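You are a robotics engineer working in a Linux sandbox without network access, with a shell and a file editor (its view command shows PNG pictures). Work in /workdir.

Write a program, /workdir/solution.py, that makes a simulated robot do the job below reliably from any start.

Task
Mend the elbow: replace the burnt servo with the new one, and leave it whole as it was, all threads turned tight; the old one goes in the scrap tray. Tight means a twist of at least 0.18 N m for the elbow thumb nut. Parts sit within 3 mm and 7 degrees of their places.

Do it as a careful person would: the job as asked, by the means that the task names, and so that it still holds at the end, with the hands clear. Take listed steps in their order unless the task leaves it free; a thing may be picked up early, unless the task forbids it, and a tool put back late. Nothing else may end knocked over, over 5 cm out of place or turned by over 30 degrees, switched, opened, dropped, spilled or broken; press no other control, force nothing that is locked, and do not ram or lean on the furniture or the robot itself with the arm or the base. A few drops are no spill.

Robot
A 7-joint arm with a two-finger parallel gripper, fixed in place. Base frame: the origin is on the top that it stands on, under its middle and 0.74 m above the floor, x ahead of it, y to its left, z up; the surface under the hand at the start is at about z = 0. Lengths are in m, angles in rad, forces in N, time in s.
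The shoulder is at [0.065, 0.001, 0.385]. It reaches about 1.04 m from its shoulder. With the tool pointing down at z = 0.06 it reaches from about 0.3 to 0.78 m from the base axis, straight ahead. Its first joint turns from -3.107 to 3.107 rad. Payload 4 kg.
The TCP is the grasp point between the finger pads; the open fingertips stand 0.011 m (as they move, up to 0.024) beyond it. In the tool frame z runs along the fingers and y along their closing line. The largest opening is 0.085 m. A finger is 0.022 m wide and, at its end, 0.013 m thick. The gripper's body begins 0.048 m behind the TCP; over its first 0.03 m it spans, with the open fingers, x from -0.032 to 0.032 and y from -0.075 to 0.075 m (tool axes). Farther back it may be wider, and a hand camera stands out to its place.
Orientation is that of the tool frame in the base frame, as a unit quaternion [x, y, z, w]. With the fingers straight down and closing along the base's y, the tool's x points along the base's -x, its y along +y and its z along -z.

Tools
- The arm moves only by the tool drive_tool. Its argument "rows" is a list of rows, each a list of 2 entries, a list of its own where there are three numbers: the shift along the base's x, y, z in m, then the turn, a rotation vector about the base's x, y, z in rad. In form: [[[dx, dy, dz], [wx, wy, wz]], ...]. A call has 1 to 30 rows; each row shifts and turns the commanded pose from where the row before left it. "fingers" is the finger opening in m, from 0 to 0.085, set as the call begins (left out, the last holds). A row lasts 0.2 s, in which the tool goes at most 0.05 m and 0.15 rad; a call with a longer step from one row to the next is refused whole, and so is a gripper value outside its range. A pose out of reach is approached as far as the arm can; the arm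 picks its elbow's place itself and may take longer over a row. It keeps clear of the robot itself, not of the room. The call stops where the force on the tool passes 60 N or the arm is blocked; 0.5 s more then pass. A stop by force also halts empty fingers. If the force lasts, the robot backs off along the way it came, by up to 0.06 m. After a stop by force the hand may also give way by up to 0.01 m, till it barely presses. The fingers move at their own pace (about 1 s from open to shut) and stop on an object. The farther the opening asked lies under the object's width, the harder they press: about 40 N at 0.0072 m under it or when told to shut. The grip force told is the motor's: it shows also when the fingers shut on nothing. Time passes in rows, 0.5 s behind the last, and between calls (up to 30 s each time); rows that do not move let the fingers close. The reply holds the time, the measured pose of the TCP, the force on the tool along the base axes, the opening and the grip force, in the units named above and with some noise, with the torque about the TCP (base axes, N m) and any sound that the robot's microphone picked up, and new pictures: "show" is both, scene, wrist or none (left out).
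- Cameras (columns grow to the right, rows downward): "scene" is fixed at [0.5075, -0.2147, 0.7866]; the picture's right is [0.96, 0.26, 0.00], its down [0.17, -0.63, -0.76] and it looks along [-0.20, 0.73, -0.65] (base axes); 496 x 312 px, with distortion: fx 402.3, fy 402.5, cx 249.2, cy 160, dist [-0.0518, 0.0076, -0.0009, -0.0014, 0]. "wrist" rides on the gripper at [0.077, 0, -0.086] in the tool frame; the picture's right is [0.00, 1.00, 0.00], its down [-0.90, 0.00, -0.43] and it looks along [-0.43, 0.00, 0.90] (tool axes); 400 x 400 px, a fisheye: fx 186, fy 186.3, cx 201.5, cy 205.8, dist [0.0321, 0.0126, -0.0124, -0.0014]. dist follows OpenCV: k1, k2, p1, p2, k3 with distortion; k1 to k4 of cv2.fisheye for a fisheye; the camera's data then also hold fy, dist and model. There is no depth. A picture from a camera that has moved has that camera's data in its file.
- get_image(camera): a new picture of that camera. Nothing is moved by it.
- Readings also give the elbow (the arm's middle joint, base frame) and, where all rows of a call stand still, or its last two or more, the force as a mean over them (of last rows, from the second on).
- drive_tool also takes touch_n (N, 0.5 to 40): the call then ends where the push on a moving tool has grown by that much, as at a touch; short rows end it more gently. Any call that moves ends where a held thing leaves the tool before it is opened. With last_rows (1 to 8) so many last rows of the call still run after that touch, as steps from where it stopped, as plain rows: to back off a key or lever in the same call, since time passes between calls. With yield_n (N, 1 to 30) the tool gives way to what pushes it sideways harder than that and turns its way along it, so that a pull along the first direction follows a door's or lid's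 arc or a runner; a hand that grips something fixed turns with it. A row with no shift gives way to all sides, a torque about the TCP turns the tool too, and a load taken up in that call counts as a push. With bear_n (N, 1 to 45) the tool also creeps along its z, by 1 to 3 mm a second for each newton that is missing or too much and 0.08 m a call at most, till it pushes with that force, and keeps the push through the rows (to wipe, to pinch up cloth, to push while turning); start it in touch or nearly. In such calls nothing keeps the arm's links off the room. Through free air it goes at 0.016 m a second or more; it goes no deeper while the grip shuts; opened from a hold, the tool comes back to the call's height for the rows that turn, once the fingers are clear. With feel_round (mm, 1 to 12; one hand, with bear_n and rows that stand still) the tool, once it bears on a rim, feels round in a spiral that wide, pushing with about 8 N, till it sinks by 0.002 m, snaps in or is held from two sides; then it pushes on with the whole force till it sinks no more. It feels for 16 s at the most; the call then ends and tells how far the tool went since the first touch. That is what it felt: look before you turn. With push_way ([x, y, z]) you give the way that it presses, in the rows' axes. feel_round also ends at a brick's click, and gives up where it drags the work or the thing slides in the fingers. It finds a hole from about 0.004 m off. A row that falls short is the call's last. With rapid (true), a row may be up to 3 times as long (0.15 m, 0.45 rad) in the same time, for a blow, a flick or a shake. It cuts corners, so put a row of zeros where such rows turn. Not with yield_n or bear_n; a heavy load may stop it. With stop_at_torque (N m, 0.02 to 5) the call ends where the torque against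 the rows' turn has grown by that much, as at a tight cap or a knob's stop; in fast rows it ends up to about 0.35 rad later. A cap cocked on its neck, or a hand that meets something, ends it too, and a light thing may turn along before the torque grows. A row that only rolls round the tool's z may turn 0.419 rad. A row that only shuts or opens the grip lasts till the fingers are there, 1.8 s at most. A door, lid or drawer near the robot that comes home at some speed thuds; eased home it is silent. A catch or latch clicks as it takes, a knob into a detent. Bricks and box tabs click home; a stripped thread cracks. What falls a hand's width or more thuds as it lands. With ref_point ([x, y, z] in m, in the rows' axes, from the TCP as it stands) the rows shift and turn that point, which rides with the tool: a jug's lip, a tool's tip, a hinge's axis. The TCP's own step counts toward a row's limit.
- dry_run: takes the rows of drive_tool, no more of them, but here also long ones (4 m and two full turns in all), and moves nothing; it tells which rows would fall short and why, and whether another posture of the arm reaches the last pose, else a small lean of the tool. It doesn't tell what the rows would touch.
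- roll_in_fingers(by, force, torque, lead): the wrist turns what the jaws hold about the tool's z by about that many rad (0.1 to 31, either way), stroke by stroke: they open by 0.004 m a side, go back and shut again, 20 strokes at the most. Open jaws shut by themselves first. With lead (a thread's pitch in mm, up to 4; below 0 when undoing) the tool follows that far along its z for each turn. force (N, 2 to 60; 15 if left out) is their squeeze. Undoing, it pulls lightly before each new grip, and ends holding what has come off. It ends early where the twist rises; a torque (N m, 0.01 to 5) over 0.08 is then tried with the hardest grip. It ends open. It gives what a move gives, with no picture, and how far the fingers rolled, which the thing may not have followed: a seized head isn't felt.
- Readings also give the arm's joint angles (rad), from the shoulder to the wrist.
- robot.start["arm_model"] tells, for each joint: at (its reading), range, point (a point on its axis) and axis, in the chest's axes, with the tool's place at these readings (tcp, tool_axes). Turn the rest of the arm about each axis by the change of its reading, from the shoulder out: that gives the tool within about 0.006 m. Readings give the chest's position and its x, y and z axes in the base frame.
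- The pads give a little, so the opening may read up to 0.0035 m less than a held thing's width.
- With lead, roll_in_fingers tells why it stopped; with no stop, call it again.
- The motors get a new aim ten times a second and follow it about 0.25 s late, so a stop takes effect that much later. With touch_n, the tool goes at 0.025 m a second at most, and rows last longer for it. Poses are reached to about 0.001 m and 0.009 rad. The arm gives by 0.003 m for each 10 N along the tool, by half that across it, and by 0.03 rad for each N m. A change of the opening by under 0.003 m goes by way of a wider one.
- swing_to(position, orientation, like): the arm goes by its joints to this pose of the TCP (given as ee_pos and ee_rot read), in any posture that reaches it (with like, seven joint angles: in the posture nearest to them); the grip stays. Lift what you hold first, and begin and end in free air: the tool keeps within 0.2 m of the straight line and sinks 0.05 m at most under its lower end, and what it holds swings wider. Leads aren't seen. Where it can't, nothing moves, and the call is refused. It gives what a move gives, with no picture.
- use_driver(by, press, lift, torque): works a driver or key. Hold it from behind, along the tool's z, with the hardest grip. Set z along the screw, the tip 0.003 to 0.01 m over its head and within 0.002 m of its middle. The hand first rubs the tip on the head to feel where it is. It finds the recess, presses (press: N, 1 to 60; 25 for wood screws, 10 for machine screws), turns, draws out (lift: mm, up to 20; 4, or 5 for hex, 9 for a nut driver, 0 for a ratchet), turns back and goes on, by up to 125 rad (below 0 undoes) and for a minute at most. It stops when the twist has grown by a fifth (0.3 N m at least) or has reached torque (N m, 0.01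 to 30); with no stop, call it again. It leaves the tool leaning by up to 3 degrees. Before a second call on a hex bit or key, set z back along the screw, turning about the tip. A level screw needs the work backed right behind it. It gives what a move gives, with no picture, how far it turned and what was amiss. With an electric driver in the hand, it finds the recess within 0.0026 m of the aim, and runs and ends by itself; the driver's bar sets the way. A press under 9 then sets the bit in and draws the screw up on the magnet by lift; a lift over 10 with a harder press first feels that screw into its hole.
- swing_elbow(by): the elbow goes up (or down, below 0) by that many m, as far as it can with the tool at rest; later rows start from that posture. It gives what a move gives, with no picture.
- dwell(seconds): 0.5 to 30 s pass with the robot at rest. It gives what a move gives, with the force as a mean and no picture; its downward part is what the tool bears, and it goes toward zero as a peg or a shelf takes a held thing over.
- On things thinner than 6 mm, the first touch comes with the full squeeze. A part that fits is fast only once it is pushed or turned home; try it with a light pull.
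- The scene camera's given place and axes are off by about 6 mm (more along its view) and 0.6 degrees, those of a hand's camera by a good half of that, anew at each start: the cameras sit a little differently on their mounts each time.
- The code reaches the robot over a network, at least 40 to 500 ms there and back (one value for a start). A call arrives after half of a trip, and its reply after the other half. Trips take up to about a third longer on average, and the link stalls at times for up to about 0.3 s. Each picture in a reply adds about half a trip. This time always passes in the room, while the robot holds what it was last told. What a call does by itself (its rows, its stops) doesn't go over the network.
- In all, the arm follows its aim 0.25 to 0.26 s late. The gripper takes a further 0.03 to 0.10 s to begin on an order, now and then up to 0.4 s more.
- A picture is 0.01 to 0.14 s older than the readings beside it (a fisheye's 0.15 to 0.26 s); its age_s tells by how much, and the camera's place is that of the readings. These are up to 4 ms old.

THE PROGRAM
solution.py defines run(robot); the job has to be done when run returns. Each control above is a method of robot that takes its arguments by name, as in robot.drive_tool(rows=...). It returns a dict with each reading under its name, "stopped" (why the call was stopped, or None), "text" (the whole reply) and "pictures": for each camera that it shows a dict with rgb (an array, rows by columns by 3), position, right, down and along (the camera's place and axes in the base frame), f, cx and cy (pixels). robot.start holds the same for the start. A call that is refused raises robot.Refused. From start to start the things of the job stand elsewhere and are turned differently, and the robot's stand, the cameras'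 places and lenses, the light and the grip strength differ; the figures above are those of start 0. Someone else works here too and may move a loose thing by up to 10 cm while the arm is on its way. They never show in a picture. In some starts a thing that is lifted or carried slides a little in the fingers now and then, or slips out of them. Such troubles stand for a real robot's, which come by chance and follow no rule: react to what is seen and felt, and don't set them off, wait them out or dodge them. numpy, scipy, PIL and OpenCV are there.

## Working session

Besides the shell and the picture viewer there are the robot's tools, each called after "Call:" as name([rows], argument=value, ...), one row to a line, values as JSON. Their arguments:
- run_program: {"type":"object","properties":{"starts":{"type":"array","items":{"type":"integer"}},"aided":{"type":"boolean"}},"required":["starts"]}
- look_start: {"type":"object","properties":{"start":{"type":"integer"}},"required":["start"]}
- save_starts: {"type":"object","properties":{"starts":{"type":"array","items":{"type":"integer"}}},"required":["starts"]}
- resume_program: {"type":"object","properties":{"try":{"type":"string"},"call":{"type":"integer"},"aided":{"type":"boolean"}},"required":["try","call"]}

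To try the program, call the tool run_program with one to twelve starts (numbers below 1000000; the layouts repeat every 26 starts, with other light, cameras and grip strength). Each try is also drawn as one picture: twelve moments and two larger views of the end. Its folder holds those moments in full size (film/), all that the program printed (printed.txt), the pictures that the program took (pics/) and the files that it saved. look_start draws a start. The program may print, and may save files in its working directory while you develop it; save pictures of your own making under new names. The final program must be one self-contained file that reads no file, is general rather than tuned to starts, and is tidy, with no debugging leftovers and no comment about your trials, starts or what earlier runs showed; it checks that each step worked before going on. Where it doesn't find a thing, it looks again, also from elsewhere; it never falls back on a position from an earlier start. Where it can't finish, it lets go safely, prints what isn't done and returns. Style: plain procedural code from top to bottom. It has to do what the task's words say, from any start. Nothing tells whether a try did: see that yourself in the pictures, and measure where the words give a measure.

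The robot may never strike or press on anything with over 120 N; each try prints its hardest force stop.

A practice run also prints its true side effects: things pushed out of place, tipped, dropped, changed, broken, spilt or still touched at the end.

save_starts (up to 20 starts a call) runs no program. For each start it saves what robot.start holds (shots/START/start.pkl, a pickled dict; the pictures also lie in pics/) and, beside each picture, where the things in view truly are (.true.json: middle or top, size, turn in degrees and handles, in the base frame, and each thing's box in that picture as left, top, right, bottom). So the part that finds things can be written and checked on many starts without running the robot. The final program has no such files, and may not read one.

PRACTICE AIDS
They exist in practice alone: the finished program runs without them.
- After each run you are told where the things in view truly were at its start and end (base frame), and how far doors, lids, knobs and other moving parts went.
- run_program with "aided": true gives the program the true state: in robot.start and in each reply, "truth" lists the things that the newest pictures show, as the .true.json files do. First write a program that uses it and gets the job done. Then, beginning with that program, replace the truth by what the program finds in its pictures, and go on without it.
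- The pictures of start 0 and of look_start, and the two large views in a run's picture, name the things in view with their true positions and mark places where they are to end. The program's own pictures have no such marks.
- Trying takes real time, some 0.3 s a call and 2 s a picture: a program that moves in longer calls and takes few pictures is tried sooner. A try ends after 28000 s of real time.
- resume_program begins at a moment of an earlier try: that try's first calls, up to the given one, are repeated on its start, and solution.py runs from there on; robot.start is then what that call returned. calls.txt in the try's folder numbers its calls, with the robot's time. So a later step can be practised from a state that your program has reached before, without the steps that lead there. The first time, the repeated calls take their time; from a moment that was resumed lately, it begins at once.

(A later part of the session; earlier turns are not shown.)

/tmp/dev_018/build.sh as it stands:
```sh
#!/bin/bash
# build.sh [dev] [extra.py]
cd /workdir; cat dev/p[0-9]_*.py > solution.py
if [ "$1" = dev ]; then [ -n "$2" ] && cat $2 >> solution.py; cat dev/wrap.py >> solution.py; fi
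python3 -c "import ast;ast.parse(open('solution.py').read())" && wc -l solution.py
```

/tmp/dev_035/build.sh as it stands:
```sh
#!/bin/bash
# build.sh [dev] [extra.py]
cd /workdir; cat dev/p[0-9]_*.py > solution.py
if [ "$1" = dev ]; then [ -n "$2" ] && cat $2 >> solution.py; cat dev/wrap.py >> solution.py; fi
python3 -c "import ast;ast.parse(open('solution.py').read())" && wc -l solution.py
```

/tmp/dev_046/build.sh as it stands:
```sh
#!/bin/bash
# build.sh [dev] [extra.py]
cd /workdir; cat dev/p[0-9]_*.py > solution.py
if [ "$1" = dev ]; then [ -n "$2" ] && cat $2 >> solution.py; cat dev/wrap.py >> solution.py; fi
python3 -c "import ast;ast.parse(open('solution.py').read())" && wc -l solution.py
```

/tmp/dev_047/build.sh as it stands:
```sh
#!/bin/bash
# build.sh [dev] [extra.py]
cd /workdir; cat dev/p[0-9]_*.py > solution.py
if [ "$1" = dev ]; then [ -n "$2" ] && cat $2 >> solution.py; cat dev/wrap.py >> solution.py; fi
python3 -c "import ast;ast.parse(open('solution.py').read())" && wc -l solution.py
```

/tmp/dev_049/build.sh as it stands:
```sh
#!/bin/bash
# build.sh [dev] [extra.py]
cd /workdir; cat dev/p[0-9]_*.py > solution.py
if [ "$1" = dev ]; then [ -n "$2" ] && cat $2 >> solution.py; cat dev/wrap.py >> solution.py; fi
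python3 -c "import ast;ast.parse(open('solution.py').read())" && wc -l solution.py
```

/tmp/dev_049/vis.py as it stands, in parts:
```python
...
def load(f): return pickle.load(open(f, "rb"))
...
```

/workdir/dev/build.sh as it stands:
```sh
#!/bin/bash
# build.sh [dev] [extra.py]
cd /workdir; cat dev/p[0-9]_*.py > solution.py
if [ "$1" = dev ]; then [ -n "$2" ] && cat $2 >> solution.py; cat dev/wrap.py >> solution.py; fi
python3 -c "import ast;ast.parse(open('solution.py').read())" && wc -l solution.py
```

Call:
run_program(starts=[300,301,302,303,304,305,306,307,308,309,310,311])

```text
start 300: the program ran to its end; ended at 1316 s after 292 calls; force stops 0; side effects: none; picture: runs/049_start300/film.png
truly, at the start (base frame, m): new servo middle [0.735, 0.12, 0.022], turned -76.0 degrees; forearm link middle [0.715, -0.004, 0.083], turned 180.0 degrees; bearing bridge middle [0.78, -0.004, 0.089], turned 180.0 degrees; elbow thumb nut middle [0.78, 0.046, 0.102], turned 180.0 degrees; elbow thumb nut middle [0.78, -0.054, 0.102], turned 180.0 degrees; burnt servo middle [0.791, -0.004, 0.044], turned 180.0 degrees; scrap top [0.464, -0.112, 0.004], turned 172.0 degrees; scrap tray middle [0.464, -0.112, 0.018], turned 172.0 degrees; output flange middle [0.34, 0.066, 0.029], turned -167.0 degrees; elbow leaflet middle [0.806, -0.299, 0.133], turned 167.0 degrees
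truly, at the end (base frame, m): new servo middle [0.791, -0.004, 0.044], turned 180.0 degrees; servo horn middle [0.78, -0.004, 0.069], turned -180.0 degrees; forearm link middle [0.715, -0.004, 0.083], turned 180.0 degrees; bearing bridge middle [0.78, -0.004, 0.089], turned 180.0 degrees; elbow thumb nut middle [0.78, 0.046, 0.102], turned -75.0 degrees; elbow thumb nut middle [0.78, -0.054, 0.102], turned -27.0 degrees; burnt servo middle [0.467, -0.11, 0.026], turned 173.0 degrees; scrap top [0.464, -0.112, 0.004], turned 172.0 degrees; scrap tray middle [0.464, -0.112, 0.018], turned 172.0 degrees; output flange middle [0.34, 0.066, 0.029], turned -167.0 degrees; orange filament spool middle [0.32, -0.374, 0.033], turned -163.0 degrees; elbow leaflet middle [0.806, -0.299, 0.133], turned 167.0 degrees
Done: the new servo is in, both nuts are tight, and the burnt servo is in the tray.

start 301: the program ran to its end; ended at 1399 s after 293 calls; force stops 0; side effects: none; picture: runs/049_start301/film.png
truly, at the start (base frame, m): new servo middle [0.035, -0.258, 0.022], turned -22.0 degrees; forearm link middle [0.485, -0.246, 0.083], turned 0.0 degrees; bearing bridge middle [0.42, -0.246, 0.089], turned 0.0 degrees; elbow thumb nut middle [0.42, -0.296, 0.102], turned 0.0 degrees; elbow thumb nut middle [0.42, -0.196, 0.102], turned 0.0 degrees; burnt servo middle [0.409, -0.246, 0.044], turned 0.0 degrees; scrap top [0.785, -0.149, 0.004], turned 16.0 degrees; elbow leaflet middle [0.397, 0.064, 0.133], turned -1.0 degrees
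truly, at the end (base frame, m): new servo middle [0.409, -0.246, 0.044], turned 0.0 degrees; forearm link middle [0.485, -0.245, 0.083], turned 0.0 degrees; bearing bridge middle [0.421, -0.246, 0.089], turned 0.0 degrees; elbow thumb nut middle [0.42, -0.296, 0.102], turned 100.0 degrees; elbow thumb nut middle [0.42, -0.196, 0.102], turned 161.0 degrees; burnt servo middle [0.784, -0.147, 0.026], turned 16.0 degrees; scrap top [0.785, -0.149, 0.004], turned 16.0 degrees; scrap tray middle [0.785, -0.149, 0.018], turned 16.0 degrees; output flange middle [0.86, -0.316, 0.029], turned 13.0 degrees; orange filament spool middle [0.88, 0.124, 0.033], turned 17.0 degrees; elbow leaflet middle [0.397, 0.064, 0.133], turned -1.0 degrees
Done: the new servo is in, both nuts are tight, and the burnt servo is in the tray.

start 302: the program ran to its end; ended at 1590 s after 410 calls; force stops 0; side effects: none; picture: runs/049_start302/film.png
truly, at the start (base frame, m): new servo middle [0.244, 0.388, 0.022], turned -54.0 degrees; forearm link middle [0.411, 0.346, 0.083], turned 45.0 degrees; bearing bridge middle [0.365, 0.3, 0.089], turned 45.0 degrees; elbow thumb nut middle [0.4, 0.264, 0.102], turned 45.0 degrees; elbow thumb nut middle [0.33, 0.335, 0.102], turned 45.0 degrees; burnt servo middle [0.357, 0.292, 0.044], turned 45.0 degrees; scrap top [0.538, 0.549, 0.004], turned 53.0 degrees; elbow leaflet middle [0.096, 0.533, 0.133], turned 53.0 degrees
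truly, at the end (base frame, m): new servo middle [0.357, 0.292, 0.044], turned 45.0 degrees; forearm link middle [0.411, 0.346, 0.083], turned 45.0 degrees; bearing bridge middle [0.365, 0.301, 0.089], turned -135.0 degrees; elbow thumb nut middle [0.4, 0.264, 0.102], turned -29.0 degrees; elbow thumb nut middle [0.33, 0.335, 0.102], turned -42.0 degrees; burnt servo middle [0.54, 0.552, 0.016], turned -127.0 degrees; scrap top [0.538, 0.549, 0.004], turned 53.0 degrees; scrap tray middle [0.538, 0.549, 0.018], turned 53.0 degrees; output flange middle [0.725, 0.561, 0.029], turned 58.0 degrees; elbow leaflet middle [0.096, 0.533, 0.133], turned 53.0 degrees; orange filament spool middle [0.429, 0.887, 0.033], turned 62.0 degrees
Done: the new servo is in, both nuts are tight, and the burnt servo is in the tray.

start 303: the program ran to its end; ended at 1552 s after 412 calls; force stops 0; side effects: el servo on the floor; picture: runs/049_start303/film.png
truly, at the start (base frame, m): new servo middle [0.394, -0.147, 0.022], turned 91.0 degrees; servo horn middle [0.542, 0.123, 0.069], turned 45.0 degrees; forearm link middle [0.588, 0.169, 0.083], turned 45.0 degrees; bearing bridge middle [0.542, 0.123, 0.089], turned 45.0 degrees; elbow thumb nut middle [0.577, 0.088, 0.102], turned 45.0 degrees; elbow thumb nut middle [0.506, 0.158, 0.102], turned 45.0 degrees; burnt servo middle [0.534, 0.115, 0.044], turned 45.0 degrees; scrap top [0.716, 0.467, 0.004], turned 18.0 degrees
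truly, at the end (base frame, m): new servo middle [1.256, -0.525, -0.728], turned 30.0 degrees; servo horn middle [0.619, 0.026, 0.01], turned 45.0 degrees; forearm link middle [0.761, 0.157, 0.012], turned 45.0 degrees; bearing bridge middle [0.703, 0.299, 0.005], turned 90.0 degrees; elbow thumb nut middle [0.57, -0.033, 0.008], turned 116.0 degrees; elbow thumb nut middle [0.677, 0.071, 0.008], turned 132.0 degrees; burnt servo middle [0.712, 0.464, 0.026], turned -163.0 degrees; scrap top [0.716, 0.467, 0.004], turned 18.0 degrees; elbow leaflet middle [0.335, 0.277, 0.133], turned 34.0 degrees; scrap tray middle [0.716, 0.467, 0.018], turned 18.0 degrees
Going over it once more, as the new servo is nowhere to be seen.
Stopped, as the new servo is nowhere to be seen. Not done: fit the new servo; fit the horn; fit the forearm; fit the bridge; fit the back nut; fit the front nut.

start 304: the program ran to its end; ended at 1438 s after 349 calls; force stops 0; side effects: none; picture: runs/049_start304/film.png
truly, at the start (base frame, m): new servo middle [0.595, 0.016, 0.022], turned -37.0 degrees; forearm link middle [0.715, -0.004, 0.083], turned 180.0 degrees; bearing bridge middle [0.78, -0.004, 0.089], turned 180.0 degrees; elbow thumb nut middle [0.78, 0.046, 0.102], turned 180.0 degrees; elbow thumb nut middle [0.78, -0.054, 0.102], turned 180.0 degrees; burnt servo middle [0.791, -0.004, 0.044], turned 180.0 degrees; scrap top [0.456, -0.081, 0.004], turned -158.0 degrees; output flange middle [0.34, 0.066, 0.029], turned -167.0 degrees; scrap tray middle [0.456, -0.081, 0.018], turned -158.0 degrees
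truly, at the end (base frame, m): new servo middle [0.791, -0.004, 0.044], turned 180.0 degrees; servo horn middle [0.78, -0.005, 0.069], turned 180.0 degrees; forearm link middle [0.715, -0.005, 0.083], turned -180.0 degrees; bearing bridge middle [0.781, -0.004, 0.089], turned 180.0 degrees; elbow thumb nut middle [0.78, 0.046, 0.102], turned -75.0 degrees; elbow thumb nut middle [0.78, -0.054, 0.102], turned -118.0 degrees; burnt servo middle [0.453, -0.079, 0.026], turned -158.0 degrees; scrap top [0.456, -0.081, 0.004], turned -158.0 degrees; scrap tray middle [0.456, -0.081, 0.018], turned -158.0 degrees; output flange middle [0.34, 0.066, 0.029], turned -167.0 degrees; elbow leaflet middle [0.689, -0.339, 0.133], turned 168.0 degrees; orange filament spool middle [0.32, -0.374, 0.033], turned -163.0 degrees
Done: the new servo is in, both nuts are tight, and the burnt servo is in the tray.

start 305: the program ran to its end; ended at 1339 s after 292 calls; force stops 0; side effects: none; picture: runs/049_start305/film.png
truly, at the start (base frame, m): new servo middle [0.286, -0.197, 0.022], turned -115.0 degrees; servo horn middle [0.471, 0.123, 0.069], turned 45.0 degrees; forearm link middle [0.517, 0.169, 0.083], turned 45.0 degrees; bearing bridge middle [0.471, 0.123, 0.089], turned 45.0 degrees; elbow thumb nut middle [0.506, 0.088, 0.102], turned 45.0 degrees; elbow thumb nut middle [0.436, 0.158, 0.102], turned 45.0 degrees; burnt servo middle [0.463, 0.115, 0.044], turned 45.0 degrees; scrap top [0.63, 0.318, 0.004], turned 34.0 degrees; elbow leaflet middle [0.267, 0.438, 0.133], turned 50.0 degrees
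truly, at the end (base frame, m): new servo middle [0.463, 0.115, 0.044], turned 45.0 degrees; servo horn middle [0.471, 0.123, 0.069], turned 45.0 degrees; forearm link middle [0.517, 0.169, 0.083], turned 45.0 degrees; bearing bridge middle [0.472, 0.123, 0.089], turned 45.0 degrees; elbow thumb nut middle [0.506, 0.088, 0.102], turned 153.0 degrees; elbow thumb nut middle [0.436, 0.158, 0.102], turned -46.0 degrees; burnt servo middle [0.627, 0.318, 0.026], turned 34.0 degrees; scrap top [0.63, 0.318, 0.004], turned 34.0 degrees; scrap tray middle [0.63, 0.318, 0.018], turned 34.0 degrees; output flange middle [0.832, 0.385, 0.029], turned 58.0 degrees; elbow leaflet middle [0.267, 0.438, 0.133], turned 50.0 degrees
Done: the new servo is in, both nuts are tight, and the burnt servo is in the tray.

start 306: the program ran to its end; ended at 1336 s after 361 calls; force stops 0; side effects: none; picture: runs/049_start306/film.png
truly, at the start (base frame, m): new servo middle [0.231, -0.217, 0.022], turned 99.0 degrees; forearm link middle [0.535, -0.146, 0.083], turned 0.0 degrees; bearing bridge middle [0.47, -0.146, 0.089], turned 0.0 degrees; elbow thumb nut middle [0.47, -0.196, 0.102], turned 0.0 degrees; elbow thumb nut middle [0.47, -0.096, 0.102], turned 0.0 degrees; burnt servo middle [0.459, -0.146, 0.044], turned 0.0 degrees; scrap top [0.855, -0.101, 0.004], turned 8.0 degrees
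truly, at the end (base frame, m): new servo middle [0.459, -0.146, 0.044], turned 0.0 degrees; forearm link middle [0.535, -0.146, 0.083], turned 0.0 degrees; bearing bridge middle [0.469, -0.146, 0.089], turned 0.0 degrees; elbow thumb nut middle [0.47, -0.196, 0.102], turned -53.0 degrees; elbow thumb nut middle [0.47, -0.096, 0.102], turned 132.0 degrees; burnt servo middle [0.845, -0.097, 0.026], turned 7.0 degrees; scrap top [0.855, -0.101, 0.004], turned 8.0 degrees; scrap tray middle [0.855, -0.101, 0.018], turned 8.0 degrees; output flange middle [0.91, -0.216, 0.029], turned 13.0 degrees; elbow leaflet middle [0.562, 0.157, 0.133], turned -15.0 degrees; orange filament spool middle [0.93, 0.224, 0.033], turned 17.0 degrees
Done: the new servo is in, both nuts are tight, and the burnt servo is in the tray.

start 307: the program ran to its end; ended at 1285 s after 306 calls; force stops 0; side effects: none; picture: runs/049_start307/film.png
truly, at the start (base frame, m): new servo middle [0.03, 0.319, 0.022], turned -142.0 degrees; servo horn middle [0.294, 0.371, 0.069], turned 45.0 degrees; forearm link middle [0.34, 0.416, 0.083], turned 45.0 degrees; bearing bridge middle [0.294, 0.371, 0.089], turned 45.0 degrees; elbow thumb nut middle [0.33, 0.335, 0.102], turned 45.0 degrees; elbow thumb nut middle [0.259, 0.406, 0.102], turned 45.0 degrees; burnt servo middle [0.286, 0.363, 0.044], turned 45.0 degrees; scrap top [0.46, 0.611, 0.004], turned 62.0 degrees; elbow leaflet middle [0.062, 0.564, 0.133], turned 52.0 degrees
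truly, at the end (base frame, m): new servo middle [0.287, 0.363, 0.044], turned 45.0 degrees; servo horn middle [0.295, 0.371, 0.069], turned 45.0 degrees; forearm link middle [0.34, 0.417, 0.083], turned 45.0 degrees; bearing bridge middle [0.295, 0.371, 0.089], turned 45.0 degrees; elbow thumb nut middle [0.33, 0.335, 0.102], turned -165.0 degrees; elbow thumb nut middle [0.259, 0.406, 0.102], turned 34.0 degrees; burnt servo middle [0.46, 0.612, 0.026], turned -118.0 degrees; scrap top [0.46, 0.611, 0.004], turned 62.0 degrees; scrap tray middle [0.46, 0.611, 0.018], turned 62.0 degrees; output flange middle [0.655, 0.632, 0.029], turned 58.0 degrees; elbow leaflet middle [0.062, 0.564, 0.133], turned 52.0 degrees
Done: the new servo is in, both nuts are tight, and the burnt servo is in the tray.

start 308: the program ran to its end; ended at 1347 s after 309 calls; force stops 0; side effects: none; picture: runs/049_start308/film.png
truly, at the start (base frame, m): new servo middle [0.279, -0.211, 0.022], turned -102.0 degrees; forearm link middle [0.535, -0.146, 0.083], turned 0.0 degrees; bearing bridge middle [0.47, -0.146, 0.089], turned 0.0 degrees; elbow thumb nut middle [0.47, -0.196, 0.102], turned 0.0 degrees; elbow thumb nut middle [0.47, -0.096, 0.102], turned 0.0 degrees; burnt servo middle [0.459, -0.146, 0.044], turned 0.0 degrees; scrap top [0.767, 0.003, 0.004], turned 1.0 degrees; elbow leaflet middle [0.361, 0.149, 0.133], turned 1.0 degrees; scrap tray middle [0.767, 0.003, 0.018], turned 1.0 degrees
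truly, at the end (base frame, m): new servo middle [0.459, -0.146, 0.044], turned 0.0 degrees; forearm link middle [0.535, -0.146, 0.083], turned -1.0 degrees; bearing bridge middle [0.471, -0.145, 0.089], turned 0.0 degrees; elbow thumb nut middle [0.47, -0.196, 0.102], turned -141.0 degrees; elbow thumb nut middle [0.47, -0.096, 0.102], turned -80.0 degrees; burnt servo middle [0.766, 0.003, 0.026], turned 2.0 degrees; scrap top [0.767, 0.003, 0.004], turned 1.0 degrees; scrap tray middle [0.767, 0.003, 0.018], turned 1.0 degrees; output flange middle [0.91, -0.216, 0.029], turned 13.0 degrees; orange filament spool middle [0.93, 0.224, 0.033], turned 17.0 degrees; elbow leaflet middle [0.361, 0.149, 0.133], turned 1.0 degrees
Done: the new servo is in, both nuts are tight, and the burnt servo is in the tray.

start 309: the program ran to its end; ended at 1279 s after 300 calls; force stops 0; side effects: none; picture: runs/049_start309/film.png
truly, at the start (base frame, m): new servo middle [0.317, -0.023, 0.022], turned -18.0 degrees; forearm link middle [0.446, 0.24, 0.083], turned 45.0 degrees; bearing bridge middle [0.4, 0.194, 0.089], turned 45.0 degrees; elbow thumb nut middle [0.436, 0.158, 0.102], turned 45.0 degrees; elbow thumb nut middle [0.365, 0.229, 0.102], turned 45.0 degrees; burnt servo middle [0.392, 0.186, 0.044], turned 45.0 degrees; scrap top [0.531, 0.484, 0.004], turned 42.0 degrees
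truly, at the end (base frame, m): new servo middle [0.393, 0.186, 0.044], turned 45.0 degrees; forearm link middle [0.447, 0.24, 0.083], turned 45.0 degrees; bearing bridge middle [0.401, 0.194, 0.089], turned 45.0 degrees; elbow thumb nut middle [0.436, 0.158, 0.102], turned -8.0 degrees; elbow thumb nut middle [0.365, 0.229, 0.102], turned -141.0 degrees; burnt servo middle [0.532, 0.48, 0.026], turned -137.0 degrees; scrap top [0.531, 0.484, 0.004], turned 42.0 degrees; scrap tray middle [0.531, 0.484, 0.018], turned 42.0 degrees; output flange middle [0.761, 0.455, 0.029], turned 58.0 degrees; elbow leaflet middle [0.223, 0.516, 0.133], turned 45.0 degrees; orange filament spool middle [0.464, 0.781, 0.033], turned 62.0 degrees
Done: the new servo is in, both nuts are tight, and the burnt servo is in the tray.

start 310: the program ran to its end; ended at 1398 s after 334 calls; force stops 0; side effects: el burnt was dropped, not set down; picture: runs/049_start310/film.png
truly, at the start (base frame, m): new servo middle [0.187, -0.194, 0.022], turned -16.0 degrees; servo horn middle [0.054, -0.47, 0.069], turned -90.0 degrees; forearm link middle [0.054, -0.535, 0.083], turned -90.0 degrees; bearing bridge middle [0.054, -0.47, 0.089], turned -90.0 degrees; elbow thumb nut middle [0.004, -0.47, 0.102], turned -90.0 degrees; elbow thumb nut middle [0.104, -0.47, 0.102], turned -90.0 degrees; burnt servo middle [0.054, -0.459, 0.044], turned -90.0 degrees; scrap top [0.134, -0.693, 0.004], turned -90.0 degrees; elbow leaflet middle [0.332, -0.56, 0.133], turned -82.0 degrees
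truly, at the end (base frame, m): new servo middle [0.054, -0.459, 0.044], turned -90.0 degrees; forearm link middle [0.054, -0.535, 0.083], turned -90.0 degrees; bearing bridge middle [0.054, -0.471, 0.089], turned -90.0 degrees; elbow thumb nut middle [0.004, -0.47, 0.102], turned -165.0 degrees; elbow thumb nut middle [0.104, -0.47, 0.102], turned -161.0 degrees; burnt servo middle [0.143, -0.65, 0.016], turned -10.0 degrees; scrap top [0.133, -0.69, 0.004], turned -90.0 degrees; scrap tray middle [0.133, -0.69, 0.018], turned -90.0 degrees; elbow leaflet middle [0.332, -0.56, 0.133], turned -82.0 degrees; output flange middle [-0.016, -0.91, 0.029], turned -77.0 degrees; orange filament spool middle [0.424, -0.93, 0.033], turned -73.0 degrees
Done: the new servo is in, both nuts are tight, and the burnt servo is in the tray.

start 311: the program ran to its end; ended at 1293 s after 293 calls; force stops 0; side effects: none; picture: runs/049_start311/film.png
truly, at the start (base frame, m): new servo middle [0.117, 0.251, 0.022], turned -174.0 degrees; forearm link middle [0.34, 0.416, 0.083], turned 45.0 degrees; bearing bridge middle [0.294, 0.371, 0.089], turned 45.0 degrees; elbow thumb nut middle [0.33, 0.335, 0.102], turned 45.0 degrees; elbow thumb nut middle [0.259, 0.406, 0.102], turned 45.0 degrees; burnt servo middle [0.286, 0.363, 0.044], turned 45.0 degrees; scrap top [0.473, 0.593, 0.004], turned 66.0 degrees; elbow leaflet middle [0.089, 0.574, 0.133], turned 26.0 degrees
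truly, at the end (base frame, m): new servo middle [0.287, 0.363, 0.044], turned 45.0 degrees; forearm link middle [0.34, 0.417, 0.083], turned 45.0 degrees; bearing bridge middle [0.294, 0.371, 0.089], turned 45.0 degrees; elbow thumb nut middle [0.33, 0.335, 0.102], turned -177.0 degrees; elbow thumb nut middle [0.259, 0.406, 0.102], turned 30.0 degrees; burnt servo middle [0.471, 0.595, 0.026], turned -114.0 degrees; scrap top [0.473, 0.593, 0.004], turned 66.0 degrees; scrap tray middle [0.473, 0.593, 0.018], turned 66.0 degrees; output flange middle [0.655, 0.632, 0.029], turned 58.0 degrees; elbow leaflet middle [0.089, 0.574, 0.133], turned 26.0 degrees
Done: the new servo is in, both nuts are tight, and the burnt servo is in the tray.
```

```bash
cd /workdir && ls runs/049_start303 | head; ls runs/049_start303/pics | wc -l; sed -n 1,3p runs/049_start303/calls.txt | cut -c1-400; grep -nE "left the tool|thud|passed its limit|blocked" runs/049_start30[23]/calls.txt runs/049_start310/calls.txt | cut -c1-260
```

```text
calls.txt
film
film.png
pics
printed.txt
solution.py
246
1 0.8 s drive_tool
2 1.6 s drive_tool
3 2.5 s drive_tool
```

View /workdir/runs/049_start303/film.png

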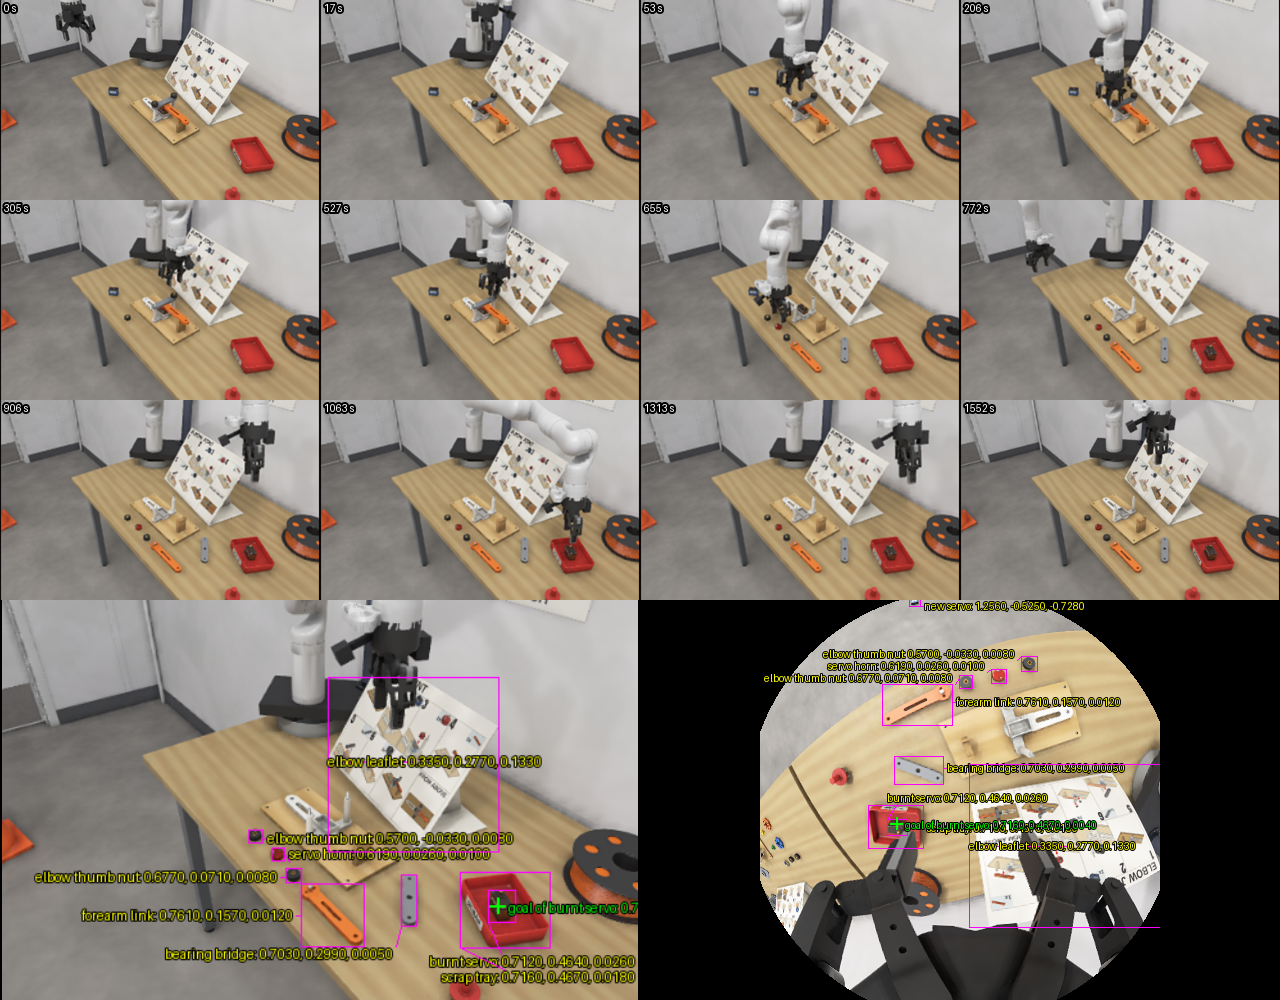

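```bash
cd /workdir && awk '$2>640 && $2<790' runs/049_start303/calls.txt | tr '\n' ';' | sed 's/drive_tool/d/g; s/ s / /g'; echo; ls runs/049_start303/pics | grep png | sed -n 28,50p | tr '\n' ' '; cat runs/049_start303/pics/$(ls runs/049_start303/pics | grep json | sed -n 35p) | tr -d ' \n' | cut -c1-600
```

```text
114 640.8 d;115 641.9 d;116 644.1 d;117 645.0 d;118 649.1 d;119 650.1 d;120 651.9 d;121 652.8 d;122 653.4 dry_run;123 654.7 d;124 655.7 d;125 657.1 d;126 658.0 d;127 661.9 d;128 662.7 d;129 664.7 d;130 665.5 d;131 667.8 d;132 668.8 d;133 674.0 d;134 675.7 d;135 676.5 d;136 677.5 d;137 681.7 d;138 682.9 d;139 684.5 d;140 685.4 d;141 686.4 dry_run;142 687.2 d;143 688.3 d;144 693.9 d;145 695.3 d;146 696.1 d;147 700.1 d;148 700.9 d;149 702.9 d;150 703.7 d;151 706.0 d;152 706.8 d;153 708.9 d;154 709.7 d;155 710.5 d;156 719.9 dry_run;157 721.9 d;158 722.7 d;159 724.4 d;160 725.2 d;161 727.4 d;162 728.2 d;163 732.0 d;164 733.2 d;165 734.9 d;166 735.7 d;167 736.6 dry_run;168 737.4 d;169 738.2 d;170 739.1 d;171 739.9 d;172 743.7 d;173 744.5 d;174 746.6 d;175 747.4 d;176 749.7 d;177 750.8 d;178 753.4 d;179 754.2 d;180 756.0 d;181 757.2 d;182 759.4 d;183 760.4 d;184 762.1 d;185 762.9 d;186 763.7 d;187 768.4 d;188 770.0 d;189 772.2 d;190 773.0 d;191 777.2 d;192 779.1 swing_elbow;193 779.9 d;194 784.1 d;195 785.8 swing_elbow;196 786.6 d;
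107_wrist.png 114_wrist.png 118_wrist.png 124_wrist.png 126_wrist.png 128_wrist.png 135_wrist.png 139_wrist.png 145_wrist.png 147_wrist.png 149_wrist.png 154_wrist.png 159_wrist.png 166_wrist.png 168_wrist.png 170_wrist.png 175_wrist.png 182_wrist.png 187_wrist.png 192_wrist.png 194_wrist.png 196_wrist.png 204_wrist.png {"position":[0.6683,-0.0262,0.1609],"right":[-0.7208,-0.6931,0.0098],"down":[-0.6251,0.6561,0.4228],"along":[-0.2995,0.2986,-0.9062],"f":186.0,"cx":201.5,"cy":205.8,"fy":186.3,"dist":[0.0321,0.0126,-0.0124,-0.0014],"model":"fisheye","age_s":0.189}
```

```bash
cd /workdir && cp solution.py /tmp/solution_049.py && python3 - <<'EOF'
import cv2, numpy as np
ims=[cv2.imread(f'runs/049_start303/pics/{n}_wrist.png') for n in (145,147,149,154,159,166,168,170)]
for im,n in zip(ims,(145,147,149,154,159,166,168,170)): cv2.putText(im,str(n),(5,20),0,.7,(0,255,0),2)
cv2.imwrite('pics/t.png', np.vstack([np.hstack(ims[:4]),np.hstack(ims[4:])]))
EOF
dev/build.sh dev
```

```text
1814 solution.py
```

View /workdir/pics/t.png

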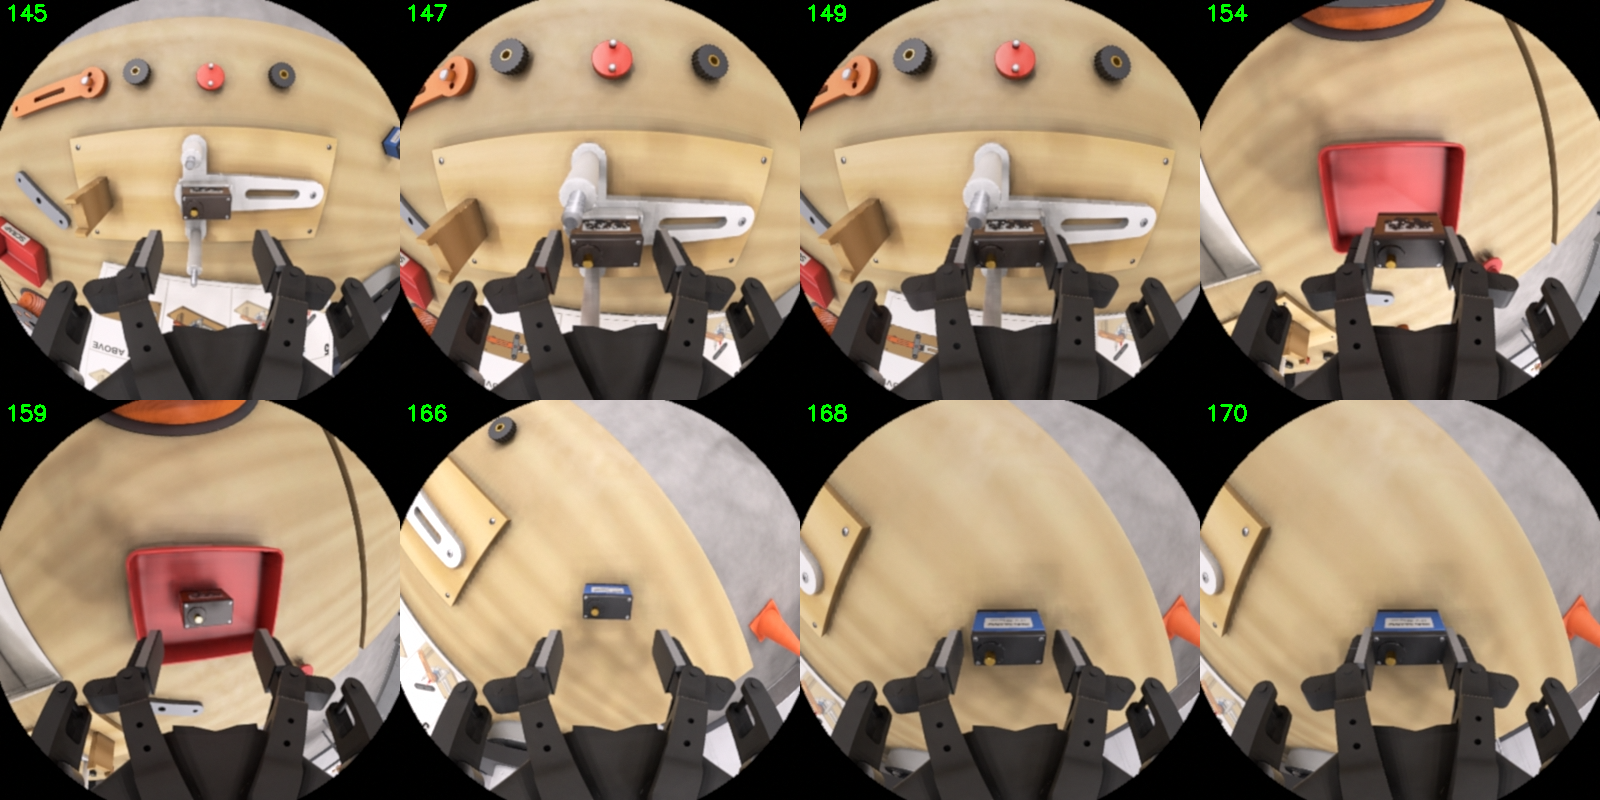

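```bash
cd /workdir && python3 - <<'EOF'
import cv2, numpy as np
N=(175,182,187,192)
ims=[cv2.imread(f'runs/049_start303/pics/{n}_wrist.png') for n in N]
for im,n in zip(ims,N): cv2.putText(im,str(n),(5,20),0,.7,(0,255,0),2)
cv2.imwrite('pics/t.png', np.hstack(ims))
EOF
```

```text
(no output)
```

View /workdir/pics/t.png

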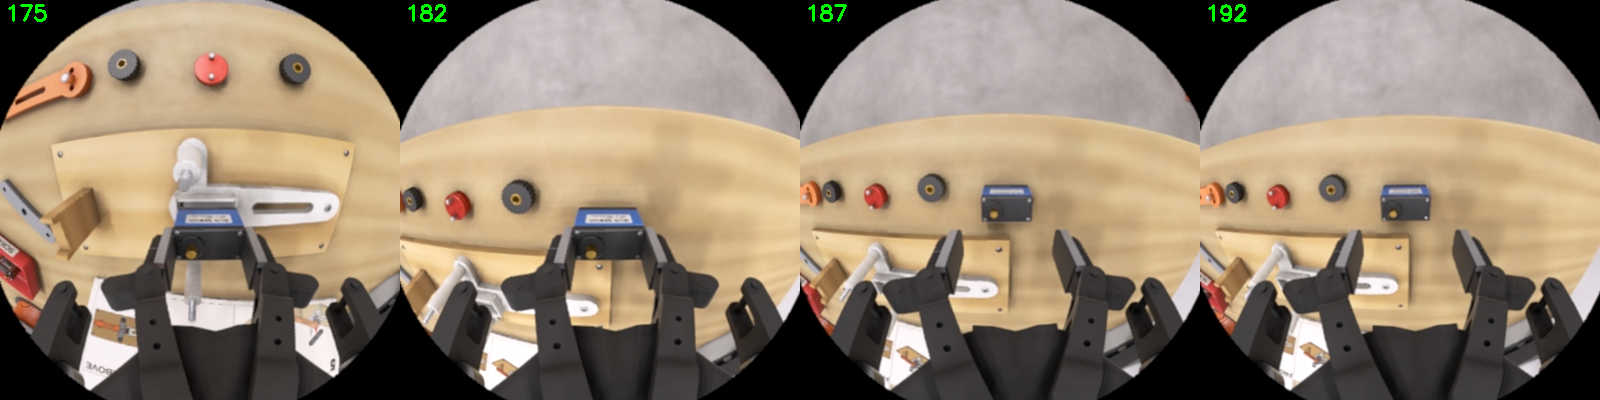

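Call:
run_program(starts=[303,310,302], aided=true)

```text
start 303: the program ran to its end; ended at 1542 s after 430 calls; force stops 0; side effects: none; picture: runs/050_start303/film.png
truly, at the start (base frame, m): new servo middle [0.394, -0.147, 0.022], turned 91.0 degrees; servo horn middle [0.542, 0.123, 0.069], turned 45.0 degrees; forearm link middle [0.588, 0.169, 0.083], turned 45.0 degrees; bearing bridge middle [0.542, 0.123, 0.089], turned 45.0 degrees; elbow thumb nut middle [0.577, 0.088, 0.102], turned 45.0 degrees; elbow thumb nut middle [0.506, 0.158, 0.102], turned 45.0 degrees; burnt servo middle [0.534, 0.115, 0.044], turned 45.0 degrees; scrap top [0.716, 0.467, 0.004], turned 18.0 degrees
truly, at the end (base frame, m): new servo middle [0.534, 0.115, 0.044], turned 45.0 degrees; forearm link middle [0.588, 0.169, 0.083], turned 45.0 degrees; bearing bridge middle [0.542, 0.123, 0.089], turned 45.0 degrees; elbow thumb nut middle [0.577, 0.088, 0.102], turned 123.0 degrees; elbow thumb nut middle [0.506, 0.158, 0.102], turned 100.0 degrees; burnt servo middle [0.714, 0.468, 0.016], turned 18.0 degrees; scrap top [0.716, 0.467, 0.004], turned 18.0 degrees; scrap tray middle [0.716, 0.467, 0.018], turned 18.0 degrees; elbow leaflet middle [0.335, 0.277, 0.133], turned 34.0 degrees; output flange middle [0.902, 0.385, 0.029], turned 58.0 degrees; orange filament spool middle [0.605, 0.71, 0.033], turned 62.0 degrees
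Done: the new servo is in, both nuts are tight, and the burnt servo is in the tray.
calls 430 cpu 92

start 310: the program ran to its end; ended at 1542 s after 410 calls; force stops 0; side effects: none; picture: runs/050_start310/film.png
truly, at the start (base frame, m): new servo middle [0.187, -0.194, 0.022], turned -16.0 degrees; servo horn middle [0.054, -0.47, 0.069], turned -90.0 degrees; forearm link middle [0.054, -0.535, 0.083], turned -90.0 degrees; bearing bridge middle [0.054, -0.47, 0.089], turned -90.0 degrees; elbow thumb nut middle [0.004, -0.47, 0.102], turned -90.0 degrees; elbow thumb nut middle [0.104, -0.47, 0.102], turned -90.0 degrees; burnt servo middle [0.054, -0.459, 0.044], turned -90.0 degrees; scrap top [0.134, -0.693, 0.004], turned -90.0 degrees; elbow leaflet middle [0.332, -0.56, 0.133], turned -82.0 degrees
truly, at the end (base frame, m): new servo middle [0.054, -0.459, 0.044], turned -90.0 degrees; forearm link middle [0.054, -0.535, 0.083], turned -90.0 degrees; bearing bridge middle [0.054, -0.47, 0.089], turned -90.0 degrees; elbow thumb nut middle [0.004, -0.47, 0.102], turned -161.0 degrees; elbow thumb nut middle [0.104, -0.47, 0.102], turned 87.0 degrees; burnt servo middle [0.134, -0.693, 0.026], turned 90.0 degrees; scrap top [0.134, -0.693, 0.004], turned -90.0 degrees; scrap tray middle [0.134, -0.693, 0.018], turned -90.0 degrees; elbow leaflet middle [0.332, -0.56, 0.133], turned -82.0 degrees; output flange middle [-0.017, -0.911, 0.029], turned -77.0 degrees; orange filament spool middle [0.424, -0.93, 0.033], turned -73.0 degrees
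Done: the new servo is in, both nuts are tight, and the burnt servo is in the tray.
calls 410 cpu 96

start 302: the program ran to its end; ended at 1303 s after 300 calls; force stops 0; side effects: none; picture: runs/050_start302/film.png
truly, at the start (base frame, m): new servo middle [0.244, 0.388, 0.022], turned -54.0 degrees; forearm link middle [0.411, 0.346, 0.083], turned 45.0 degrees; bearing bridge middle [0.365, 0.3, 0.089], turned 45.0 degrees; elbow thumb nut middle [0.4, 0.264, 0.102], turned 45.0 degrees; elbow thumb nut middle [0.33, 0.335, 0.102], turned 45.0 degrees; burnt servo middle [0.357, 0.292, 0.044], turned 45.0 degrees; scrap top [0.538, 0.549, 0.004], turned 53.0 degrees; elbow leaflet middle [0.096, 0.533, 0.133], turned 53.0 degrees
truly, at the end (base frame, m): new servo middle [0.358, 0.292, 0.044], turned 45.0 degrees; forearm link middle [0.411, 0.346, 0.083], turned 45.0 degrees; bearing bridge middle [0.365, 0.3, 0.089], turned 44.0 degrees; elbow thumb nut middle [0.4, 0.264, 0.102], turned -50.0 degrees; elbow thumb nut middle [0.33, 0.335, 0.102], turned -39.0 degrees; burnt servo middle [0.534, 0.548, 0.026], turned 53.0 degrees; scrap top [0.538, 0.549, 0.004], turned 53.0 degrees; scrap tray middle [0.538, 0.549, 0.018], turned 53.0 degrees; output flange middle [0.725, 0.561, 0.029], turned 58.0 degrees; elbow leaflet middle [0.096, 0.533, 0.133], turned 53.0 degrees; orange filament spool middle [0.429, 0.887, 0.033], turned 62.0 degrees
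Done: the new servo is in, both nuts are tight, and the burnt servo is in the tray.
calls 300 cpu 54
```

```bash
cd /workdir && ls runs/049_start303/pics | grep png | sed -n 47,62p | tr '\n' ' '; awk '$2>640 && $2<830' runs/049_start303/calls.txt | tail -5 | tr '\n' ';';  python3 - <<'EOF'
import cv2, numpy as np, glob, json
fs=sorted(glob.glob('runs/049_start303/pics/*_wrist.png'))
k=[i for i,f in enumerate(fs) if '194_' in f][0]
ims=[]
for f in fs[k:k+8]:
    im=cv2.imread(f); cv2.putText(im,f.split('/')[-1][:3],(5,20),0,.7,(0,255,0),2); ims.append(im); print(f[-13:], json.load(open(f[:-3]+'json'))['position'])
cv2.imwrite('pics/t.png', np.vstack([np.hstack(ims[:4]),np.hstack(ims[4:])]))
EOF
```

```text
192_wrist.png 194_wrist.png 196_wrist.png 204_wrist.png 207_wrist.png 212_wrist.png 215_wrist.png 218_wrist.png 223_wrist.png 225_wrist.png 229_wrist.png 231_wrist.png 235_wrist.png 239_wrist.png 243_wrist.png 246_wrist.png 201 822.6 s drive_tool;202 823.4 s drive_tool;203 825.5 s drive_tool;204 826.9 s drive_tool;205 829.1 s drive_tool;194_wrist.png [0.5592, -0.1325, 0.128]
196_wrist.png [0.5593, -0.1324, 0.1281]
204_wrist.png [0.6077, 0.1349, 0.3052]
207_wrist.png [0.6082, 0.1338, 0.4364]
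212_wrist.png [0.3877, -0.2371, 0.2143]
215_wrist.png [0.4253, -0.437, 0.213]
218_wrist.png [0.2332, -0.3675, 0.2137]
223_wrist.png [0.5165, 0.1904, 0.4358]
```

View /workdir/pics/t.png

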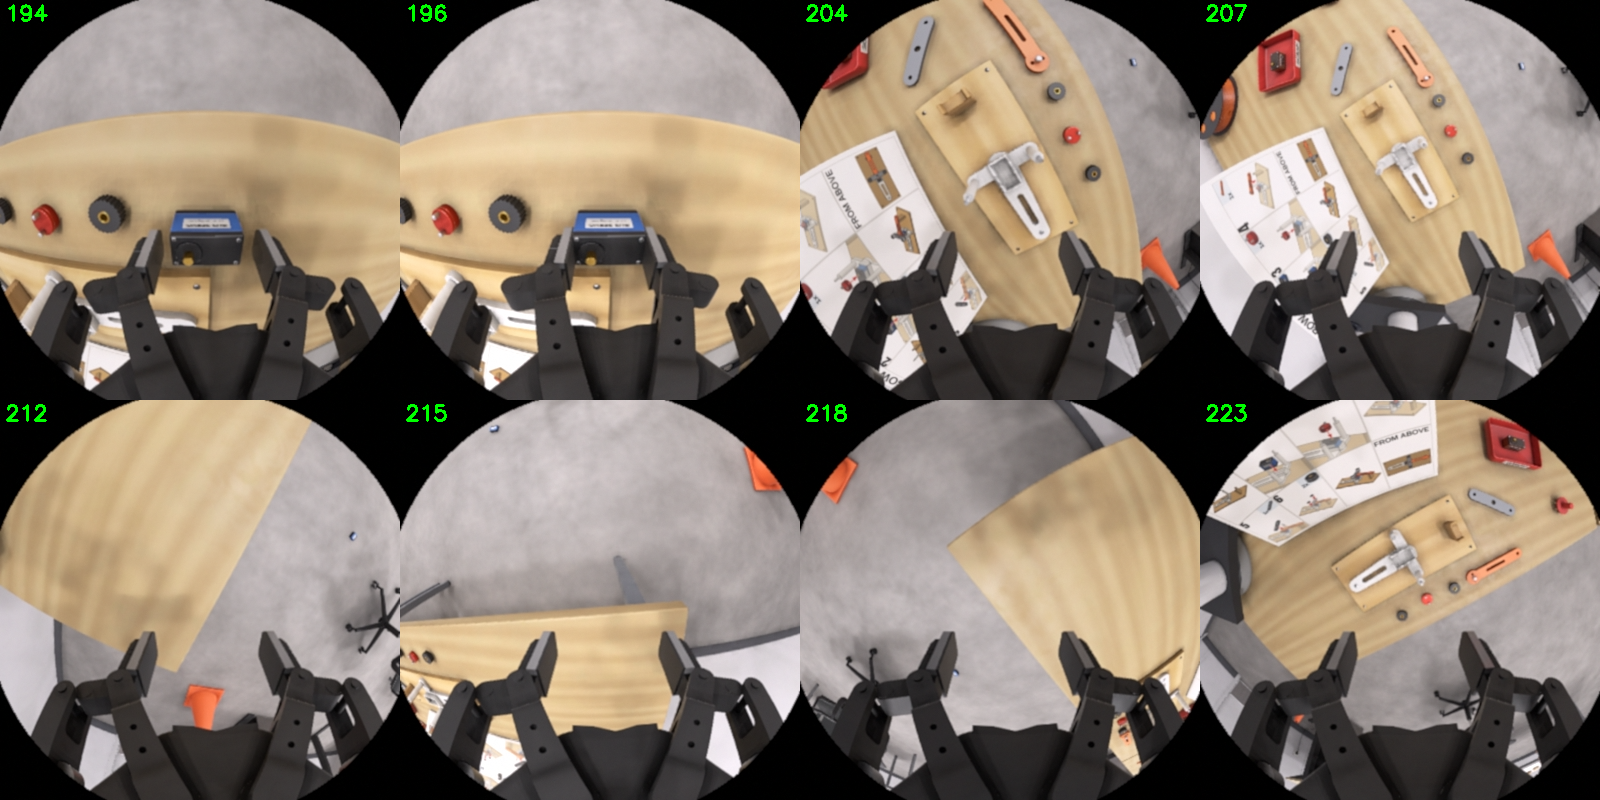

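```bash
cd /workdir && cat > solution.py <<'EOF'
def run(robot):
    r = robot.start
    print(r["t"], r["ee_pos"], r["gripper_width"], r["contact_force"], r["stopped"], [l for l in r["text"].split("\n") if "heard" in l])
    r = robot.drive_tool(rows=[[[0,0,0],[0,0,0]]], show="both")
    print(r["t"], r["gripper_width"], [(t["name"], t["centre"], t["tilt"]) for t in r["truth"] if "new servo" in t["name"]])
EOF
```

```text
(no output)
```

Call:
resume_program(try="049_start303", call=180, aided=true)

```text
start 303: the program ran to its end; ended at 758 s after 1 calls; force stops 0; side effects: none; picture: runs/051_start303/film.png
truly, at the start (base frame, m): new servo middle [0.394, -0.147, 0.022], turned 91.0 degrees; servo horn middle [0.542, 0.123, 0.069], turned 45.0 degrees; forearm link middle [0.588, 0.169, 0.083], turned 45.0 degrees; bearing bridge middle [0.542, 0.123, 0.089], turned 45.0 degrees; elbow thumb nut middle [0.577, 0.088, 0.102], turned 45.0 degrees; elbow thumb nut middle [0.506, 0.158, 0.102], turned 45.0 degrees; burnt servo middle [0.534, 0.115, 0.044], turned 45.0 degrees; scrap top [0.716, 0.467, 0.004], turned 18.0 degrees
truly, at the end (base frame, m): new servo middle [0.53, 0.125, 0.052], turned 35.0 degrees; servo horn middle [0.616, 0.025, 0.01], turned 46.0 degrees; forearm link middle [0.762, 0.156, 0.012], turned 44.0 degrees; bearing bridge middle [0.704, 0.299, 0.005], turned 90.0 degrees; elbow thumb nut middle [0.57, -0.032, 0.008], turned 115.0 degrees; elbow thumb nut middle [0.677, 0.071, 0.008], turned 133.0 degrees; burnt servo middle [0.712, 0.463, 0.026], turned -163.0 degrees; scrap top [0.716, 0.467, 0.004], turned 18.0 degrees; elbow leaflet middle [0.335, 0.277, 0.133], turned 34.0 degrees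; scrap tray middle [0.716, 0.467, 0.018], turned 18.0 degrees
757.2 [0.5392, 0.1132, 0.1574] 0.0707 [-0.6, -0.7, -0.4] None []
758.0 0.0707 [('new servo', [0.53, 0.125, 0.052], 54)]
```

```bash
cd /workdir && cat > solution.py <<'EOF'
Z = [0, 0, 0]
def show(r):
    print(r["t"], r["ee_pos"], r["gripper_width"], r.get("grip_force"), r["contact_force"], r["stopped"], [l for l in r["text"].split("\n") if "heard" in l], [(t["centre"], t["tilt"]) for t in r.get("truth", []) if "new servo" in t["name"]])
def run(robot):
    r = robot.start; show(r)
    dz = 0.089 - r["ee_pos"][2]
    r = robot.drive_tool(rows=[[[0, 0, dz / 3], Z]] * 3, touch_n=4); show(r)
    r = robot.drive_tool(rows=[[Z, Z]] * 3, show="wrist"); show(r)
EOF
```

```text
(no output)
```

Call:
resume_program(try="049_start303", call=176, aided=true)

```text
start 303: the program ran to its end; ended at 755 s after 2 calls; force stops 0; side effects: none; picture: runs/052_start303/film.png
truly, at the start (base frame, m): new servo middle [0.394, -0.147, 0.022], turned 91.0 degrees; servo horn middle [0.542, 0.123, 0.069], turned 45.0 degrees; forearm link middle [0.588, 0.169, 0.083], turned 45.0 degrees; bearing bridge middle [0.542, 0.123, 0.089], turned 45.0 degrees; elbow thumb nut middle [0.577, 0.088, 0.102], turned 45.0 degrees; elbow thumb nut middle [0.506, 0.158, 0.102], turned 45.0 degrees; burnt servo middle [0.534, 0.115, 0.044], turned 45.0 degrees; scrap top [0.716, 0.467, 0.004], turned 18.0 degrees
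truly, at the end (base frame, m): new servo middle [0.53, 0.125, 0.052], turned 35.0 degrees; servo horn middle [0.616, 0.025, 0.01], turned 46.0 degrees; forearm link middle [0.762, 0.156, 0.012], turned 44.0 degrees; bearing bridge middle [0.704, 0.299, 0.005], turned 90.0 degrees; elbow thumb nut middle [0.57, -0.032, 0.008], turned 115.0 degrees; elbow thumb nut middle [0.677, 0.071, 0.008], turned 133.0 degrees; burnt servo middle [0.712, 0.463, 0.026], turned -163.0 degrees; scrap top [0.716, 0.467, 0.004], turned 18.0 degrees; elbow leaflet middle [0.335, 0.277, 0.133], turned 34.0 degrees
752.0 [0.5113, -0.0812, 0.0559] 0.0 27.4 [-0.6, -0.7, -0.4] None [] [([0.53, 0.125, 0.052], 54)]
753.9 [0.5114, -0.0803, 0.0903] 0.0 27.7 [0.7, 0.4, 0.2] None [] [([0.53, 0.125, 0.052], 54)]
755.1 [0.5113, -0.0803, 0.0898] 0.0 27.4 [-0.7, 0.2, -0.3] None [] [([0.53, 0.125, 0.052], 54)]
```

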